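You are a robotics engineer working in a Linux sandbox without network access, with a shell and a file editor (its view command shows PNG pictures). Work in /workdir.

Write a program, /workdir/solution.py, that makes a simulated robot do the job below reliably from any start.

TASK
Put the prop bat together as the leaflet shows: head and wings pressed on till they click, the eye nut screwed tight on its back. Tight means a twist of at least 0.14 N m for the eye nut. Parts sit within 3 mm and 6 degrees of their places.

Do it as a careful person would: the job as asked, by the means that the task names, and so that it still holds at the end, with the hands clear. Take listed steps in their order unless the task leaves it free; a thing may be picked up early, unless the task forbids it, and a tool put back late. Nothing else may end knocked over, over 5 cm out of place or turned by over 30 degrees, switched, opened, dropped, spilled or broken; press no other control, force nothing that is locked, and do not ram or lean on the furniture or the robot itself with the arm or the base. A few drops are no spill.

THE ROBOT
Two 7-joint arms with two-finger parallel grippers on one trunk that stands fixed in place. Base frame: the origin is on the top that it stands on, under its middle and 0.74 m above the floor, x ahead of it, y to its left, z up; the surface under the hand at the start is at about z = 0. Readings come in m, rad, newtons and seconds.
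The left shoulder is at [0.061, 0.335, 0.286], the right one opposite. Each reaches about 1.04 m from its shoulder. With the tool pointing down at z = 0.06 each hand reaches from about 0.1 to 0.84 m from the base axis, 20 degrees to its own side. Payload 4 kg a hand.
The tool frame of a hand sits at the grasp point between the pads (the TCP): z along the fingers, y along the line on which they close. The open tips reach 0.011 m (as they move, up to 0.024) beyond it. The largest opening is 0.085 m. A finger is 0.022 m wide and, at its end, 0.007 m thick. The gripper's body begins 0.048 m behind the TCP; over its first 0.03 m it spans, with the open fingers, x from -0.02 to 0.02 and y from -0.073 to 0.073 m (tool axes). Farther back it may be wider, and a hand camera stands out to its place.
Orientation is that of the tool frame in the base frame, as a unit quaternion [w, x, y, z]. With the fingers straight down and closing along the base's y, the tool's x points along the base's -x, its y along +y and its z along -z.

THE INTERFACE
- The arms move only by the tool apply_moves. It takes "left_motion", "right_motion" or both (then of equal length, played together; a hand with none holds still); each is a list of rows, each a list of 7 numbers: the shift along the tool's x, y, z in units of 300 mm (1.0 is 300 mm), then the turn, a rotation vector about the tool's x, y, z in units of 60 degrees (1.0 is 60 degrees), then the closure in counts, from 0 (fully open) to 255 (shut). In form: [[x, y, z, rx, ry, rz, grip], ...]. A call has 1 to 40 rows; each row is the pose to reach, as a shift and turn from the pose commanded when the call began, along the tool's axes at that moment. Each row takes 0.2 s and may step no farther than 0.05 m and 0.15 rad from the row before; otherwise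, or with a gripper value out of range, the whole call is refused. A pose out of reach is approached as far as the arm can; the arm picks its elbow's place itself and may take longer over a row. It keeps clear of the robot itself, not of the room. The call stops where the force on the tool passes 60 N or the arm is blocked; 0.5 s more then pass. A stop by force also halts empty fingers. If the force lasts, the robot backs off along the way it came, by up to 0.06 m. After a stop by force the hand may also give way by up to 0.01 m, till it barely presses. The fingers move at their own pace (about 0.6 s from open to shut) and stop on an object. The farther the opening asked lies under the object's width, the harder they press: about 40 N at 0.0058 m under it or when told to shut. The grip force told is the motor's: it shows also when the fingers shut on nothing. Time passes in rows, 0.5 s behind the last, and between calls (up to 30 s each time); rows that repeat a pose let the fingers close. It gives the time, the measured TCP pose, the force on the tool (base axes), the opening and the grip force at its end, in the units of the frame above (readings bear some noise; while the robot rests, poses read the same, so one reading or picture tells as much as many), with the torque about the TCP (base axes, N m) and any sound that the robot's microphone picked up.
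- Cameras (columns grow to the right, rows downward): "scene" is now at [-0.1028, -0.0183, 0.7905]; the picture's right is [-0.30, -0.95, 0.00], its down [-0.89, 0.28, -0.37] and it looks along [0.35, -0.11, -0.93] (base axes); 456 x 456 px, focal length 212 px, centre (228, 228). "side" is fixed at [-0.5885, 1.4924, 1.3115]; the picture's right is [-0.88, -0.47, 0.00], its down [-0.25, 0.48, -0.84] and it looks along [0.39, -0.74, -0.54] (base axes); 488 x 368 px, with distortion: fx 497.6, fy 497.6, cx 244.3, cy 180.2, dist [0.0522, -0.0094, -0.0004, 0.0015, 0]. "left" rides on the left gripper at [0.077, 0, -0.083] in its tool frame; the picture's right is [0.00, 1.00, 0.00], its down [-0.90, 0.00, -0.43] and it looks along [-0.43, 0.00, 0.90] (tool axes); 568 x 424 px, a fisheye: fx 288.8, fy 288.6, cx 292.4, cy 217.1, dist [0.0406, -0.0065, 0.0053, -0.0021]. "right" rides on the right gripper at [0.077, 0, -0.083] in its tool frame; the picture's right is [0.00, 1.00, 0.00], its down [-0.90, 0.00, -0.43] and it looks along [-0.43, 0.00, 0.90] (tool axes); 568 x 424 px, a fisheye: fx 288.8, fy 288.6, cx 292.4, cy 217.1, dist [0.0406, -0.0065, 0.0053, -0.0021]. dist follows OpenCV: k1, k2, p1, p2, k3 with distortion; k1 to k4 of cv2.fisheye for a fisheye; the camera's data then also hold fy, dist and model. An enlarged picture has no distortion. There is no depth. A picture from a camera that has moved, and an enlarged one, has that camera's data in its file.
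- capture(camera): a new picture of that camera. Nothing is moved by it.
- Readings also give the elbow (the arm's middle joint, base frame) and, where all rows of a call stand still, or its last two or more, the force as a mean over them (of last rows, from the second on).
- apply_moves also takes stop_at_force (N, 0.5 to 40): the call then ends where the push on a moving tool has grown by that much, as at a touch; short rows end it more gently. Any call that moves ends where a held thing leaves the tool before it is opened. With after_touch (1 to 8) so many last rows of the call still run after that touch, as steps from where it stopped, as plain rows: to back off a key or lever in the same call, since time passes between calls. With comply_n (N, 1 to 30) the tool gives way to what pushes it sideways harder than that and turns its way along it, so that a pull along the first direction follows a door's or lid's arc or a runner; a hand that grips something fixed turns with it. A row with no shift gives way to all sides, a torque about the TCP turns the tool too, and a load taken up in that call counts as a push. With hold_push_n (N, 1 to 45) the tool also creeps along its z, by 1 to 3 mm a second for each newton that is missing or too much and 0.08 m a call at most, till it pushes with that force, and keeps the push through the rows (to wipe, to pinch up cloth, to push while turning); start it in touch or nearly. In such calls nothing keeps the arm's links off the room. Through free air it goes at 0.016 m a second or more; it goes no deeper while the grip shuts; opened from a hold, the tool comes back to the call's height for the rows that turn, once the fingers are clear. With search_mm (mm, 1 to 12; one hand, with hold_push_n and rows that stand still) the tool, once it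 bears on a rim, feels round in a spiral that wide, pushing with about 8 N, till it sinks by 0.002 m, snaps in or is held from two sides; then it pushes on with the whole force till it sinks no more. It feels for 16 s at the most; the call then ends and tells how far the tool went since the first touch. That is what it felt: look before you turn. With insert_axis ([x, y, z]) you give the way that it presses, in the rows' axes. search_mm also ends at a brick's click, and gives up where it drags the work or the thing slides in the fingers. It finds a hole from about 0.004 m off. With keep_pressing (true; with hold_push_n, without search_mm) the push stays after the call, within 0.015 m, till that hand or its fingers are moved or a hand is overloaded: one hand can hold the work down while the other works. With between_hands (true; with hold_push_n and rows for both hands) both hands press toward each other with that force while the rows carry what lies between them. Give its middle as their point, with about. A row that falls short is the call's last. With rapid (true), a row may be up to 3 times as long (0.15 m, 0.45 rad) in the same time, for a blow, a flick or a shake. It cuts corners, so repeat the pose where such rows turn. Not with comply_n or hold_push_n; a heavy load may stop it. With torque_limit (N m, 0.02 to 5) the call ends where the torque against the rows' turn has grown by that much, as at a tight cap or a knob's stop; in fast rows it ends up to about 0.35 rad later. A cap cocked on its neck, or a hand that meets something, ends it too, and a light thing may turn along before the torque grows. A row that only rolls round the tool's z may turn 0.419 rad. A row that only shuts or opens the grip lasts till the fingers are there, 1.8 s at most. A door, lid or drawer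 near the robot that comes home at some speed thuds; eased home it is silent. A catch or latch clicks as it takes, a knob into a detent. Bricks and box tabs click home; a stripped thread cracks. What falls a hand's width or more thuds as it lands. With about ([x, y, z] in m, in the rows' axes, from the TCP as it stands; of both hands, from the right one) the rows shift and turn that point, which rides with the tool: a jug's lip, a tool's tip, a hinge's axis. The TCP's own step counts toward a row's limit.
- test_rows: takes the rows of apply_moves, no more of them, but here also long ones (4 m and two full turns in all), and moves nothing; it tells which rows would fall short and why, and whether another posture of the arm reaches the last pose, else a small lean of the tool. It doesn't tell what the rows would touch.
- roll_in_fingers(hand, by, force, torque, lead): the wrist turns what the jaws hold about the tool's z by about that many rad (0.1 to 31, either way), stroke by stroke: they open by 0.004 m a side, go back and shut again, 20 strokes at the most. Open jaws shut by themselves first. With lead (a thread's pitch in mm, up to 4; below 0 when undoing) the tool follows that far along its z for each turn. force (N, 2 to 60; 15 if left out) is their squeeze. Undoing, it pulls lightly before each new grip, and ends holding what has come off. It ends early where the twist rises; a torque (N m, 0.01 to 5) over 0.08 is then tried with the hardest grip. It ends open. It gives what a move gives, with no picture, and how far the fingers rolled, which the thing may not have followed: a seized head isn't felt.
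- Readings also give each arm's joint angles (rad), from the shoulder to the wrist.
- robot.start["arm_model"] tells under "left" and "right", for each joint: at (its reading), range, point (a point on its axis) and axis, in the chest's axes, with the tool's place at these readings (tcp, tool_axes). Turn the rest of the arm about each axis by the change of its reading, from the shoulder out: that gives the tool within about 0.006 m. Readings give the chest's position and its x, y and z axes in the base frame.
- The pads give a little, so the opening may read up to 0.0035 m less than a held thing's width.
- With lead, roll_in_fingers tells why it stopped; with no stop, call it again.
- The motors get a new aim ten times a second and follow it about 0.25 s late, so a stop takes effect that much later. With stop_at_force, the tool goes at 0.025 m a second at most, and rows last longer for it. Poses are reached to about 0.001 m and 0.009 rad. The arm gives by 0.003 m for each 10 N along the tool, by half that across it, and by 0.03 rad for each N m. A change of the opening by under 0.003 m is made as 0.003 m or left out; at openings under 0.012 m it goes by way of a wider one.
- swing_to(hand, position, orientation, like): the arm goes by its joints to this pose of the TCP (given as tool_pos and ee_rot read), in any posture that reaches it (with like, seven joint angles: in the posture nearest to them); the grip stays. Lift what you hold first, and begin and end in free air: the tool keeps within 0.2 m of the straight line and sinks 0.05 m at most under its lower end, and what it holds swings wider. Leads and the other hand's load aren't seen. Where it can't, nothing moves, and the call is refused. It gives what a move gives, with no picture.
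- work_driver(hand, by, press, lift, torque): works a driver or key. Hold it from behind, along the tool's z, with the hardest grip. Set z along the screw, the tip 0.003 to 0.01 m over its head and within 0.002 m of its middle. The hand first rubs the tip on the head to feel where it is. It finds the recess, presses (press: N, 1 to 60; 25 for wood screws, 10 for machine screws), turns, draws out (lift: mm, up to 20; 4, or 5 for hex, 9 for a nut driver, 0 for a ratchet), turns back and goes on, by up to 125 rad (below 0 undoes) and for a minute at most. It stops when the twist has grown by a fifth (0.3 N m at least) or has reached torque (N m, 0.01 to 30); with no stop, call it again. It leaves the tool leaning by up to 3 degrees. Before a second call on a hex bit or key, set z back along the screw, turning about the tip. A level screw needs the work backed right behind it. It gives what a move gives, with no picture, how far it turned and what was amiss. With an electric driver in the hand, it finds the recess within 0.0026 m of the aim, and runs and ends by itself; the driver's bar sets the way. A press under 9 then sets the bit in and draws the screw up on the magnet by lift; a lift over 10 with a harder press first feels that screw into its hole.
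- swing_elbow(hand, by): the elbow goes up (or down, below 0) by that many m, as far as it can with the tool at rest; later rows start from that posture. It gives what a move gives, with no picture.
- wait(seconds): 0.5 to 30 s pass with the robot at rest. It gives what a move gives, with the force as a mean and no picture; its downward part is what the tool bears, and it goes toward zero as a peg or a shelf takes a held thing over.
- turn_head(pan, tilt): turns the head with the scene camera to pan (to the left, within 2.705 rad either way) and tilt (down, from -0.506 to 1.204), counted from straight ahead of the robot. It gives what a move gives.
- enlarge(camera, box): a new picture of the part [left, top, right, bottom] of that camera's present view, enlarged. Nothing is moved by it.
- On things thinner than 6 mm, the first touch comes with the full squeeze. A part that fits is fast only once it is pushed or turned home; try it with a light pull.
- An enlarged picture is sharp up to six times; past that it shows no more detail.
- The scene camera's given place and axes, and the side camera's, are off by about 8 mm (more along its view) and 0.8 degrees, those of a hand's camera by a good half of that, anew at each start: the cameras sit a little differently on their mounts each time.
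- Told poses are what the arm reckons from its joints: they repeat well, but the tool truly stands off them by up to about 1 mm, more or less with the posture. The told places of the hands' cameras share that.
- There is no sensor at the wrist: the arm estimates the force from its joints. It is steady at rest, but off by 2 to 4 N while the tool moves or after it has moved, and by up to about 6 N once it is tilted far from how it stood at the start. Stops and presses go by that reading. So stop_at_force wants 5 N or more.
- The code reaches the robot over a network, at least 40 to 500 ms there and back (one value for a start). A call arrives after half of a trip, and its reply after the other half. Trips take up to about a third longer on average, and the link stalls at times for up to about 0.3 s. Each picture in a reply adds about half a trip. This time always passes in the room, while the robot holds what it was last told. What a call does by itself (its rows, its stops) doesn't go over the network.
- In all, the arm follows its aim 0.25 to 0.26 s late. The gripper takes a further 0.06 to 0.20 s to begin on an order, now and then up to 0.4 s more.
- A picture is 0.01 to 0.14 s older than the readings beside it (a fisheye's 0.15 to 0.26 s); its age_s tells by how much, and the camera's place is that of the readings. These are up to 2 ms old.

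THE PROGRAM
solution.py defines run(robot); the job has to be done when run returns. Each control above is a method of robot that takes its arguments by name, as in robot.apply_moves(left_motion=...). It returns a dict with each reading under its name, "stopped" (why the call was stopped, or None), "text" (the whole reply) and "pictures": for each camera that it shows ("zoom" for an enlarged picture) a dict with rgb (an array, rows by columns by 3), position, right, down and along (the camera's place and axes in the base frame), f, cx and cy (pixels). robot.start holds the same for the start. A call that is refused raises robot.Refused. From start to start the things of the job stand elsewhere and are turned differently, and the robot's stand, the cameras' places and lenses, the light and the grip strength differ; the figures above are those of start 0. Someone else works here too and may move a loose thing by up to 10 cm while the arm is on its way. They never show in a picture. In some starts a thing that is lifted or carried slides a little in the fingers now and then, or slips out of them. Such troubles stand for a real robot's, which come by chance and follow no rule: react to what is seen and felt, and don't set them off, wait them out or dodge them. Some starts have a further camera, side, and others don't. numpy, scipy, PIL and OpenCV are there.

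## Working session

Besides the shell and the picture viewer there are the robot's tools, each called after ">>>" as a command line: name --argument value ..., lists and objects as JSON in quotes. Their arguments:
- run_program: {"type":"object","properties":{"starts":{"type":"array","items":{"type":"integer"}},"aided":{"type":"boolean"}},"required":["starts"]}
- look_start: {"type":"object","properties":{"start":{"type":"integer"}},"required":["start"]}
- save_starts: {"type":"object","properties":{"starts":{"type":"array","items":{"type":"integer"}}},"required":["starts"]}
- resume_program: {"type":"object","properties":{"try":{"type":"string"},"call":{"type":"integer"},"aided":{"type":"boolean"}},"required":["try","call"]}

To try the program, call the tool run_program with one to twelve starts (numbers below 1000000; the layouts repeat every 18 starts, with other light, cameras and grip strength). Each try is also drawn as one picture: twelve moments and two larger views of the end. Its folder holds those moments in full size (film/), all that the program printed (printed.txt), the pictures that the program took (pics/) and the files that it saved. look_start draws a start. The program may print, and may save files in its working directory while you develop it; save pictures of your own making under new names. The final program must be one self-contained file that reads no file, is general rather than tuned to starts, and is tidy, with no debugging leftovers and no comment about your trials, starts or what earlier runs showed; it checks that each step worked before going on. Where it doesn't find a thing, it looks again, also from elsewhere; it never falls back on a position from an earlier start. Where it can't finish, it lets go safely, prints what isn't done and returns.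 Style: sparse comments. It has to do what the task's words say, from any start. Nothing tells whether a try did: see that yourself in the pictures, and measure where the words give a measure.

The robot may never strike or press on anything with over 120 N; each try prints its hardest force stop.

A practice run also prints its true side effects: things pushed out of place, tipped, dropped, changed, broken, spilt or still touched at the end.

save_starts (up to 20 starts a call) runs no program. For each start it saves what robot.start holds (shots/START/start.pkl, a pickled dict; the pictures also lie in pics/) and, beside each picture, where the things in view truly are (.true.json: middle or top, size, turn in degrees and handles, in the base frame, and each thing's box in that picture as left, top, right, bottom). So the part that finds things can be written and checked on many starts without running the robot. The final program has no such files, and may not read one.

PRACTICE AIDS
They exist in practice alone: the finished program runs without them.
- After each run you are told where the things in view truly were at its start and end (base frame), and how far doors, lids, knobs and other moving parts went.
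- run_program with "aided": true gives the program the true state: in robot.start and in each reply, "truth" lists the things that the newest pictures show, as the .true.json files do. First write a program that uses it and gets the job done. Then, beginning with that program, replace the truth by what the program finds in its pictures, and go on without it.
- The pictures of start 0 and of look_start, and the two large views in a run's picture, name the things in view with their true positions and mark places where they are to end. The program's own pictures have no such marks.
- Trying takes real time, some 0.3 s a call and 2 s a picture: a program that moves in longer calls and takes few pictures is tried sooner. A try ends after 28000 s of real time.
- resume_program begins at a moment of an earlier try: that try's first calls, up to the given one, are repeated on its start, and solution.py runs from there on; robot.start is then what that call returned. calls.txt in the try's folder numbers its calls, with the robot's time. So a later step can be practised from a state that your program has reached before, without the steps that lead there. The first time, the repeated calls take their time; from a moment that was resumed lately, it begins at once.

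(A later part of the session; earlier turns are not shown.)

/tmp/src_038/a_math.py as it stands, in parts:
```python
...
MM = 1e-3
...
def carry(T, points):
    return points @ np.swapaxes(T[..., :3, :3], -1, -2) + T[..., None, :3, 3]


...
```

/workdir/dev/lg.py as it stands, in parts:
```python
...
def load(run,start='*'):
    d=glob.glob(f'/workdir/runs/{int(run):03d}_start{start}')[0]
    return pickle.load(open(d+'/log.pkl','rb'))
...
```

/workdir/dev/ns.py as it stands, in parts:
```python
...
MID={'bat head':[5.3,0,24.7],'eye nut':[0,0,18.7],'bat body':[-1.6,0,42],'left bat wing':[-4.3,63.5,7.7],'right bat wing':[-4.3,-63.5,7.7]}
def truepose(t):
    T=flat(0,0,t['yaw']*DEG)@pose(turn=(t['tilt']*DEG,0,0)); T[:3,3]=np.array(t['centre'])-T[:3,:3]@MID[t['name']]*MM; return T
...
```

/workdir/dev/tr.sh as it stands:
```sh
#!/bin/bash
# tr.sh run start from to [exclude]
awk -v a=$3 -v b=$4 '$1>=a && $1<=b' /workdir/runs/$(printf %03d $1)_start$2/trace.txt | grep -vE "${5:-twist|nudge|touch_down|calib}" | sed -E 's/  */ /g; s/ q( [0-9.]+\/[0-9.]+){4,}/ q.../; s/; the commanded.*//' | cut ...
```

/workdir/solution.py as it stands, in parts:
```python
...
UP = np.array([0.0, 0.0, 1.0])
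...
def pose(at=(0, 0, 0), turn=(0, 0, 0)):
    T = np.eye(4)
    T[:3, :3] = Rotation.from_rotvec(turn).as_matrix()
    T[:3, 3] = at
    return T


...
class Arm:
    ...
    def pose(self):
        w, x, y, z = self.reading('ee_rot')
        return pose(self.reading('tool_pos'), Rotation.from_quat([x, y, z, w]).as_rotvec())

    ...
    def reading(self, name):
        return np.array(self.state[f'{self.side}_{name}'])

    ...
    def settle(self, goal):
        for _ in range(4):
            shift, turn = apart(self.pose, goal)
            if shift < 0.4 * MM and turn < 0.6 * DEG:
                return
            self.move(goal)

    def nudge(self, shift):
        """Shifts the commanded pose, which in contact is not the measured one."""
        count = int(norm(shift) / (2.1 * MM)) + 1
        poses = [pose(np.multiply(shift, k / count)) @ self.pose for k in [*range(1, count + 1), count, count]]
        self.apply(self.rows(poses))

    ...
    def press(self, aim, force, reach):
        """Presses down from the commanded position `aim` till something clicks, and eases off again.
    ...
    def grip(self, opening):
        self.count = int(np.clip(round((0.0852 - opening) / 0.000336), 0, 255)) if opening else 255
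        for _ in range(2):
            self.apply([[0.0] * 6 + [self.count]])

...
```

```bash
cd /workdir && dev/tr.sh 42 58 345 392 'calib' ; awk '$1>=370 && $1<=388' runs/042_start58/moves.txt | cut -c1-150; cd dev; python pr.py head 42; python - <<'E'
from fv import *
D=pickle.load(open(f'/workdir/runs/042_start58/fits.pkl','rb'))
last=None
for f in D['fits']:
    t=f['truth']
    if f['n']==last or 'bat head' not in t or 'bat body' not in t or t['bat head']['centre'][2]<0.06: continue
    last=f['n']
    n='bat head'
    print(f['n'],np.round(carry(inv(truepose(t['bat body'])),np.array([t[n]['centre']]))[0]/MM-np.add((49,0,52),MID[n]),1),t[n]['yaw'],t['bat body']['yaw'],t[n]['tilt'],t['bat body']['tilt'])
    if f['n']>480: break
E
```

```text
 352 examine -> head 1.00 [350.5 20.8 0.5] y30 t0 pic 52 q 1.00/1.00 err [0.2 0.4 0.2] yaw -0.4 tilt 0.3/0
 362 take -> z 38.5 F [0. 0.4 2.3] gap 37.2 g 32 off [-0.2 0. 0.4] [-0.3 -0.1 -0.3] q3 -0.1
 367 in_hand -> pic 53 q 0.74/0.73 1.00/0.71 moved [ 0.2 0.1 -1.1] [-5.6 -0.4 -0.6] err [ 1.3 0.2 -0.4] yaw -1.2 tilt 5.8/7 gap 36.3
 372 line_up -> pic 54 q 0.98/1.00 0.99/1.00 body err [ 0.9 -0.2 0.5] yaw 0.1 tilt 0.1/0 off [ 0.2 -0.2 13.2] home z 89.0 z 102.2 F [0.7 1.3 0. ] gap 36.3 g 33
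 373 nudge -> [ 0. 0. -8.7] z 95.7 F [0.3 2.4 5.1] gap 36.3 g 32
 373 slip_on -> off [0.7 0.3 6.7]
 374 on_peg head askew 0.4 felt [ 0.6 -0.1 7.1]
 374 in_hand -> pic 55 q 0.99/0.49 0.99/0.49 moved [ 0.3 0. -0.4] [-0.5 0.4 -0.1] err [ 0.9 -0.1 0.4] yaw -0.7 tilt 0.5/1 gap 36.3
 375 nudge -> [-0.2 1.3 -1.5] z 95.2 F [0.5 0.7 5.1] gap 36.3 g 33
 376 nudge -> [-0. 0. -1.5] z 94.8 F [0. 1.2 7.5] gap 36.3 g 33
 377 nudge -> [-0.3 0.3 -1.5] z 94.5 F [-0.1 1.2 8.6] gap 36.3 g 33
 378 nudge -> [-0.1 0.1 -1.5] z 94.1 F [0.2 1.9 9.3] gap 36.3 g 33
 379 nudge -> [-0.1 0.1 -1.5] z 93.4 F [-0.4 0.5 11.3] gap 36.3 g 32
 380 nudge -> [-0.2 0.2 -1.5] z 93.1 F [ 0.2 0. 10.4] gap 36.3 g 32
 381 nudge -> [ 0.1 -0.1 -1.5] z 92.3 F [ 0.4 0.9 12.8] gap 36.3 g 32
 382 nudge -> [-0.3 0.3 -1.5] z 91.7 F [ 0.3 1.3 13.9] gap 36.3 g 33
 383 nudge -> [-0.1 0.1 -1.5] z 89.2 F [ 1.3 1. 12.5] gap 36.0 g 32
 384 nudge -> [ 0.1 -0.2 -1.5] z 89.0 F [ 0.8 1.7 14.5] gap 36.0 g 33
 385 nudge -> [-0.2 0.3 -1.5] z 88.8 F [ 0.5 2.4 17.1] gap 36.0 g 33
 386 EVENT apply_moves None ['heard: snap'] [35.7, 42.3]
 386 nudge -> [-0.3 0.3 -1.5] z 87.8 F [ 1.1 2. 17.3] gap 35.7 g 33
 387 nudge -> [ 3.2 -1.1 12.3] z 88.1 F [ 0.3 -2.6 1.6] gap 35.7 g 33
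 390 step left wing right g2 seat 0
370 apply l 3 p [ 384.9 -219.3  101.6] F [0.  1.5 2.6] T [-1.4 -0.4  0.8] gap 36.3 q [ 1.   1.1 -0.4  0.8  0.7  1.5 -0.6]
371 apply l 2 p [ 385.  -219.3  102. ] F [-0.4  1.8  1.3] T [-1.7 -1.2 -0.4] gap 36.3 q [ 1.   1.1 -0.5  0.9  0.7  1.4 -0.6]
372 apply l 2 p [ 384.9 -219.1  102.2] F [0.7 1.3 0. ] T [ 0.2 -0.1 -0.3] gap 36.3 q [ 1.   1.1 -0.5  0.8  0.7  1.5 -0.6]
373 apply l 7 p [ 385.4 -218.6   95.7] F [0.3 2.4 5.1] T [-0.6 -0.1  0. ] gap 36.3 q [ 1.   1.1 -0.4  0.8  0.7  1.5 -0.6]
375 apply l 3 p [ 385.1 -218.3   95.2] F [0.5 0.7 5.1] T [-0.6  0.1  0.5] gap 36.3 q [ 1.   1.1 -0.4  0.9  0.7  1.4 -0.6]
376 apply l 3 p [ 385.  -218.5   94.8] F [0.  1.2 7.5] T [-0.8 -1.   0.5] gap 36.3 q [ 1.   1.1 -0.4  0.9  0.7  1.4 -0.6]
377 apply l 3 p [ 384.9 -218.5   94.5] F [-0.1  1.2  8.6] T [-0.7 -1.4  0.2] gap 36.3 q [ 1.   1.1 -0.4  0.9  0.7  1.4 -0.6]
378 apply l 3 p [ 385.1 -218.6   94.1] F [0.2 1.9 9.3] T [0.5 0.7 1.4] gap 36.3 q [ 1.   1.1 -0.4  0.9  0.7  1.4 -0.6]
379 apply l 3 p [ 385.2 -218.4   93.4] F [-0.4  0.5 11.3] T [-0.2 -2.1 -0.3] gap 36.3 q [ 1.   1.1 -0.4  0.9  0.7  1.4 -0.6]
380 apply l 3 p [ 385.2 -218.4   93.1] F [ 0.2  0.  10.4] T [ 0.8 -1.  -0.1] gap 36.3 q [ 1.   1.1 -0.4  0.9  0.7  1.4 -0.6]
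381 apply l 3 p [ 385.2 -218.7   92.3] F [ 0.4  0.9 12.8] T [1.2 0.9 0.2] gap 36.3 q [ 1.   1.1 -0.4  0.9  0.7  1.4 -0.6]
382 apply l 3 p [ 385.6 -218.2   91.7] F [ 0.3  1.3 13.9] T [ 1.6 -0.6 -0.6] gap 36.3 q [ 1.   1.1 -0.4  0.9  0.7  1.4 -0.6]
383 apply l 3 p [ 386.6 -217.4   89.2] F [ 1.3  1.  12.5] T [ 1.3 -0.5 -1.1] gap 36.0 q [ 1.   1.1 -0.4  0.9  0.7  1.4 -0.6]
384 apply l 3 p [ 386.6 -217.4   89. ] F [ 0.8  1.7 14.5] T [ 2.1 -1.3 -0.9] gap 36.0 q [ 1.   1.1 -0.4  0.9  0.7  1.4 -0.6]
385 apply l 3 p [ 386.6 -217.4   88.8] F [ 0.5  2.4 17.1] T [ 2.5 -1.8 -1.1] gap 36.0 q [ 1.   1.1 -0.4  0.9  0.7  1.4 -0.6]
386 apply l 3 p [ 386.5 -217.3   87.8] F [ 1.1  2.  17.3] T [ 2.7 -1.9 -0.2] gap 35.7 q [ 1.   1.1 -0.4  0.9  0.7  1.4 -0.6]
387 apply l 9 p [ 387.  -217.2   88.1] F [ 0.3 -2.6  1.6] T [ 0.4 -1.  -0.1] gap 35.7 q [ 1.   1.1 -0.4  0.9  0.7  1.4 -0.6]
388 apply l 1 p [ 386.5 -216.8   87.6] F [ 0.3 -0.1  1.1] T [1.  1.  0.5] gap 51.9 q [ 1.   1.1 -0.4  0.9  0.7  1.4 -0.6]
042:51 h lg0 tilt [2] dabs 6.7/3 | 6.0/4 5.7/6 5.3/9 4.3/10 3.8/12 3.6/13 0.1/9
042:52 h lg0 tilt [0] dabs 6.4/4 | 5.6/6 5.1/9 4.2/10 3.8/12 3.5/14 -0.7/9
042:54 h lg0 tilt [1] dabs 5.9/4 | 5.4/5 4.9/8 4.0/9 3.6/9 3.0/13 2.7/15 -0.8/12
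042:58 h lg0 tilt [5] dabs 6.7/5 | 6.2/5 5.8/8 5.5/9 5.1/9 4.4/11 4.1/10 3.3/13 2.7/14 0.2/12 0.0/14 -0.2/17 -1.2/17
042:60 h rg1 tilt [0] dabs 6.3/5 | 6.0/8 5.4/10 5.2/11 4.1/13 3.4/15 2.9/12 -0.3/10
042:63 h lg0 tilt [2] dabs 6.4/3 | 5.9/7 5.3/10 4.2/8 3.7/13 2.5/8 0.2/8
367 [  0.6 -61.8  62.3] -138.0 -140.0 7 0
368 [ -0.2 -61.1  62.3] -138.0 -140.0 7 0
374 [-0.6  0.6  7.3] -139.0 -140.0 1 0
399 [-2.   0.5  1.3] -138.0 -140.0 5 0
412 [-2.   0.5  1.3] -138.0 -140.0 5 0
413 [-2.   0.5  1.3] -138.0 -140.0 5 0
425 [-2.   0.5  1.3] -138.0 -140.0 5 0
447 [-2.   0.5  1.3] -138.0 -140.0 4 0
463 [-2.   0.5  1.3] -138.0 -140.0 4 0
464 [-2.   0.5  1.3] -138.0 -140.0 4 0
474 [-2.   0.5  1.3] -138.0 -140.0 4 0
495 [-1.4  1.2  1.3] -138.0 -140.0 4 0
```

```bash
cd /workdir/dev && python pr.py 'left wing right wing' 37 38 42 | awk '{printf "%s %s %s %s n=%d ...", $1,$2,$3,$5,NF; for(i=NF-3;i<=NF;i++) printf " %s",$i; print ""}' | column -c 200
```

```text
bash: column: command not found
```

```bash
cd /workdir/dev && python pr.py 'left wing right wing' 37 38 42 | awk '{printf "%s %s %s %s n=%d ...", substr($1,5),$2,$3,$5,NF; for(i=NF-3;i<=NF;i++) printf " %s",$i; if (NR%2) printf "   ||   "; else print ""}'
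```

```text
36 l lg0 [0] n=17 ... 0.2/10 0.1/12 0.0/14 -1.1/18   ||   36 r lg2 [0] n=20 ... 1.2/13 1.0/17 0.8/19 0.3/20
37 l lg0 [0] n=16 ... 1.2/12 0.9/17 0.7/19 -0.1/21   ||   37 r lg0 [0] n=17 ... 0.5/14 0.5/16 0.4/21 -0.4/21
38 l lg0 [0] n=18 ... 0.3/15 0.2/18 0.1/20 -0.7/23   ||   38 r lg0 [0] n=18 ... 0.2/13 0.1/15 0.0/19 -0.9/19
39 l lg0 [0] n=19 ... 0.0/16 -0.1/18 -0.2/22 -0.9/23   ||   39 r rg0 [0] n=16 ... 1.5/10 0.6/14 0.5/16 -0.3/19
40 l rg2 [0] n=18 ... 1.1/16 1.1/20 1.0/23 -0.3/23   ||   40 r rg0 [0] n=16 ... 1.7/11 1.6/13 1.2/17 0.6/18
41 l lg1 [0] n=23 ... 0.9/17 0.8/19 0.8/21 0.0/21   ||   41 r rg1 [0] n=16 ... 1.7/15 1.7/17 1.6/19 0.6/22
42 l rg2 [0] n=16 ... 0.9/10 0.4/12 0.3/15 -0.4/18   ||   42 r rg0 [0] n=15 ... 0.5/10 0.2/15 -0.1/19 -1.0/20
43 l lg0 [0] n=21 ... -0.1/17 -0.1/20 -0.1/21 -1.2/23   ||   43 r rg0 [0] n=16 ... 1.4/11 0.8/14 0.6/16 -0.2/18
44 l lg0 [0] n=17 ... 0.5/15 0.4/17 0.3/18 -0.1/19   ||   44 r lg1 [0] n=18 ... 1.4/18 1.4/19 1.3/23 0.3/24
45 l lg2 [0] n=16 ... 1.1/11 0.9/16 0.8/18 -0.1/22   ||   45 r lg0 [0] n=15 ... 1.2/5 0.8/8 0.7/10 -0.1/16
46 l lg0 [0] n=15 ... 0.3/6 0.1/9 -0.1/12 -1.0/16   ||   46 r lg0 [0] n=17 ... 0.5/12 0.3/14 0.2/19 -0.7/20
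47 l rg1 [0] n=18 ... 1.3/16 1.3/17 0.9/20 0.1/22   ||   47 r lg0 [0] n=17 ... 0.6/9 0.3/13 0.3/16 -0.5/18
48 l lg0 [0] n=19 ... 0.7/16 0.7/17 0.5/20 -0.4/21   ||   48 r rg0 [0] n=17 ... 0.9/12 0.3/15 0.2/18 -0.3/18
49 l lg0 [0] n=20 ... 0.5/15 0.5/17 0.6/20 -0.5/22   ||   49 r rg0 [0] n=17 ... 0.9/15 0.6/18 0.5/20 0.0/20
50 l lg0 [0] n=16 ... 0.6/9 0.4/15 0.2/18 -0.7/17   ||   50 r rg0 [0] n=19 ... 0.1/14 0.0/16 -0.1/18 -0.7/21
51 l lg0 [0] n=17 ... 2.3/8 2.2/9 1.0/10 0.6/12   ||   51 r rg0 [0] n=15 ... 0.7/7 0.5/9 0.4/13 -0.6/16
52 l lg0 [0] n=18 ... 0.3/13 0.2/15 0.0/19 -0.8/18   ||   52 r lg0 [0] n=19 ... 0.5/16 0.4/17 0.3/20 -0.6/22
53 l lg0 [0] n=20 ... -0.2/16 -0.2/18 -0.3/20 -1.3/22   ||   53 r rg0 [0] n=17 ... -0.2/10 -0.3/13 -0.3/18 -1.5/18
51 l lg0 [0] n=17 ... 2.1/9 0.9/12 0.8/13 0.3/14   ||   51 r rg2 [0] n=16 ... 1.4/17 1.3/19 1.1/22 0.2/25
52 l lg0 [0] n=18 ... 0.4/14 0.3/18 0.3/21 -0.4/21   ||   52 r rg0 [0] n=16 ... 1.3/11 1.2/15 1.2/18 0.0/20
54 l lg0 [0] n=17 ... 0.3/11 0.2/13 0.3/15 -0.7/20   ||   54 r lg2 [0] n=17 ... 0.7/14 0.5/16 0.3/18 -0.2/22
58 l rg2 [0] n=18 ... 0.8/19 0.8/20 0.6/25 -0.1/25   ||   58 r rg0 [0] n=17 ... 0.4/14 0.3/16 0.3/19 -0.9/20
60 l rg2 [0] n=19 ... 1.3/16 1.3/20 1.2/22 0.2/24   ||   63 l lg0 [0] n=17 ... 0.4/14 0.3/17 0.2/20 -0.6/23
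63 r rg0 [0] n=18 ... 0.6/13 0.5/15 0.2/18 -0.4/18   ||   
```

```bash
cd /workdir && cat > dev/x_reseat.py <<'E'

def run(robot):
    a = Arm.__new__(Arm); a.robot, a.side, a.state, a.count, a.clicked = robot, 'left', robot.start, 255, False
    def tell(tag):
        r = robot.enlarge(camera='left', box=[200, 150, 400, 350])
        t = {x['name']: x for x in r['truth']}
        print(tag, a.clicked, [(t[n]['centre'], t[n]['yaw'], t[n]['tilt']) for n in ('bat head', 'bat body') if n in t], np.round(a.pose[:3, 3] / MM, 1), a.reading('force'), round(a.gap / MM, 1))
    tell('start')
    a.nudge(MM * np.array([2.6, -0.7, 9.0])); tell('eased')
    if MODE == 'A':
        a.grip(0.052); tell('open')
        T = a.pose; T[:3, 3] = (0.3853, -0.2185, 0.092)
        a.settle(T); a.grip(0); tell('gripped')
        a.press(a.pose[:3, 3], 30, 0.022); tell('pressed')
        a.grip(0.052); tell('open')
    else:
        for k in range(5):
            a.nudge(5 * MM * UP); tell('up')
E
(cat src/*.py dev/x_reseat.py; echo "MODE='A'") > solution.py
```

```text
(no output)
```

>>> resume_program --try "runs/042_start58" --call 383 --aided true

```text
start 58: the program crashed; ended at 631 s after 13 calls; force stops 0; side effects: bat head is still touched; picture: runs/043_start58/film.png
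truly, at the start (base frame, m): bat body middle [0.428, -0.182, 0.042], turned -72.0 degrees; bat head middle [0.363, -0.019, 0.016], turned 10.0 degrees; left bat wing middle [0.229, -0.154, 0.008], turned 23.0 degrees; right bat wing middle [0.1, 0.052, 0.008], turned 178.0 degrees; eye nut middle [0.21, -0.336, 0.006], turned -116.0 degrees; bat leaflet middle [0.617, 0.008, 0.133], turned -91.0 degrees
truly, at the end (base frame, m): bat body middle [0.431, -0.179, 0.042], turned -140.0 degrees; bat head middle [0.39, -0.215, 0.079], turned -139.0 degrees; left bat wing middle [0.227, -0.145, 0.008], turned 25.0 degrees; right bat wing middle [0.305, 0.112, 0.008], turned 149.0 degrees; eye nut middle [0.59, -0.341, 0.018], turned -2.0 degrees; bat leaflet middle [0.617, 0.008, 0.133], turned -91.0 degrees
start False [([0.39, -0.214, 0.079], -138.0, 6), ([0.431, -0.179, 0.042], -140.0, 0)] [ 386.7 -217.3   89.3] [ 1.3  1.  12.5] 36.0
eased False [([0.39, -0.214, 0.079], -138.0, 6), ([0.431, -0.179, 0.042], -140.0, 0)] [ 387.  -217.3   89.3] [ 1.9 -0.9  1.3] 36.0
open False [([0.39, -0.214, 0.079], -139.0, 6), ([0.431, -0.179, 0.042], -140.0, 0)] [ 386.1 -217.1   89.2] [-0.2  0.3  0.4] 51.9
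gripped False [([0.39, -0.215, 0.079], -139.0, 4), ([0.431, -0.179, 0.042], -140.0, 0)] [ 385.9 -219.4   92.7] [-0.9 -0.1  0.1] 36.3
Traceback (most recent call last):
  File "solution.py", line 1697, in run
    a.press(a.pose[:3, 3], 30, 0.022); tell('pressed')
    ~~~~~~~^^^^^^^^^^^^^^^^^^^^^^^^^^
  File "solution.py", line 678, in press
    aside = origin - self.give() * (self.reading('force')[2] + 2)
                     ~~~~~~~~~^^
  File "solution.py", line 609, in give
    links, pivots = [UP, elbow - self.shoulder, wrist - elbow, along], [self.shoulder, elbow, wrist]
                                 ^^^^^^^^^^^^^
AttributeError: 'Arm' object has no attribute 'shoulder'
```

```bash
cd /workdir && sed -i "s/    def tell(tag):/    a.shoulder = np.array([0.061, 0.335, 0.286])\n    def tell(tag):/" dev/x_reseat.py; (cat src/*.py dev/x_reseat.py; echo "MODE='A'") > solution.py
```

```text
(no output)
```

>>> resume_program --try "runs/042_start58" --call 383 --aided true

```text
start 58: the program ran to its end; ended at 640 s after 22 calls; force stops 0; side effects: none; picture: runs/044_start58/film.png
truly, at the start (base frame, m): bat body middle [0.428, -0.182, 0.042], turned -72.0 degrees; bat head middle [0.363, -0.019, 0.016], turned 10.0 degrees; left bat wing middle [0.229, -0.154, 0.008], turned 23.0 degrees; right bat wing middle [0.1, 0.052, 0.008], turned 178.0 degrees; eye nut middle [0.21, -0.336, 0.006], turned -116.0 degrees; bat leaflet middle [0.617, 0.008, 0.133], turned -91.0 degrees
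truly, at the end (base frame, m): bat body middle [0.431, -0.179, 0.042], turned -140.0 degrees; bat head middle [0.389, -0.215, 0.078], turned -139.0 degrees; left bat wing middle [0.227, -0.145, 0.008], turned 25.0 degrees; right bat wing middle [0.305, 0.112, 0.008], turned 149.0 degrees; eye nut middle [0.59, -0.341, 0.018], turned -2.0 degrees; bat leaflet middle [0.617, 0.008, 0.133], turned -91.0 degrees
start False [([0.39, -0.214, 0.079], -138.0, 6), ([0.431, -0.179, 0.042], -140.0, 0)] [ 386.7 -217.3   89.3] [ 1.3  1.  12.5] 36.0
eased False [([0.39, -0.214, 0.079], -138.0, 6), ([0.431, -0.179, 0.042], -140.0, 0)] [ 387.  -217.3   89.3] [ 2.2 -0.7  1.4] 36.0
open False [([0.39, -0.214, 0.079], -139.0, 6), ([0.431, -0.179, 0.042], -140.0, 0)] [ 386.1 -217.1   89.2] [0.1 0.2 0.6] 51.9
gripped False [([0.39, -0.215, 0.079], -139.0, 4), ([0.431, -0.179, 0.042], -140.0, 0)] [ 385.9 -219.4   92.7] [-0.8 -0.1  0.3] 36.3
pressed True [([0.39, -0.215, 0.078], -139.0, 4), ([0.431, -0.179, 0.042], -140.0, 0)] [ 385.8 -219.    91.5] [-0.6 -2.5  0.4] 36.3
open True [([0.389, -0.215, 0.078], -139.0, 3), ([0.431, -0.179, 0.042], -140.0, 0)] [ 385.8 -219.    91.4] [-1.4 -0.4  0.1] 52.5
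```

```bash
cd /workdir && (cat src/*.py dev/x_reseat.py; echo "MODE='B'") > solution.py
```

```text
(no output)
```

>>> resume_program --try "runs/042_start58" --call 383 --aided true

```text
start 58: the program ran to its end; ended at 632 s after 13 calls; force stops 0; side effects: bat head is still touched; picture: runs/045_start58/film.png
truly, at the start (base frame, m): bat body middle [0.428, -0.182, 0.042], turned -72.0 degrees; bat head middle [0.363, -0.019, 0.016], turned 10.0 degrees; left bat wing middle [0.229, -0.154, 0.008], turned 23.0 degrees; right bat wing middle [0.1, 0.052, 0.008], turned 178.0 degrees; eye nut middle [0.21, -0.336, 0.006], turned -116.0 degrees; bat leaflet middle [0.617, 0.008, 0.133], turned -91.0 degrees
truly, at the end (base frame, m): bat body middle [0.426, -0.182, 0.052], turned -139.0 degrees; bat head middle [0.39, -0.214, 0.103], turned -138.0 degrees; left bat wing middle [0.227, -0.145, 0.008], turned 25.0 degrees; right bat wing middle [0.305, 0.112, 0.008], turned 149.0 degrees; eye nut middle [0.59, -0.341, 0.018], turned -2.0 degrees; bat leaflet middle [0.617, 0.008, 0.133], turned -91.0 degrees
start False [([0.39, -0.214, 0.079], -138.0, 6), ([0.431, -0.179, 0.042], -140.0, 0)] [ 386.7 -217.3   89.3] [ 1.3  1.  12.5] 36.0
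eased False [([0.39, -0.214, 0.079], -138.0, 6), ([0.431, -0.179, 0.042], -140.0, 0)] [ 387.  -217.3   89.3] [ 2.2 -0.9  1.2] 36.0
up False [([0.39, -0.213, 0.082], -138.0, 6), ([0.431, -0.179, 0.043], -141.0, 2)] [ 386.6 -216.3   92.2] [ 1.1  0.8 -5.3] 36.0
up False [([0.39, -0.213, 0.088], -138.0, 6), ([0.43, -0.18, 0.045], -141.0, 5)] [ 386.5 -216.4   97.7] [ 1.8  0.4 -6.1] 36.0
up False [([0.39, -0.213, 0.093], -138.0, 7), ([0.429, -0.181, 0.048], -141.0, 8)] [ 386.9 -216.5  102.9] [ 1.6  0.9 -6.2] 36.0
up False [([0.39, -0.213, 0.098], -138.0, 7), ([0.428, -0.181, 0.05], -141.0, 11)] [ 386.8 -216.4  107.8] [ 1.5  0.9 -6.9] 36.0
up False [([0.39, -0.214, 0.103], -138.0, 7), ([0.426, -0.182, 0.052], -139.0, 15)] [ 386.6 -216.7  113.2] [ 1.4 -0.2 -6.9] 35.7
```

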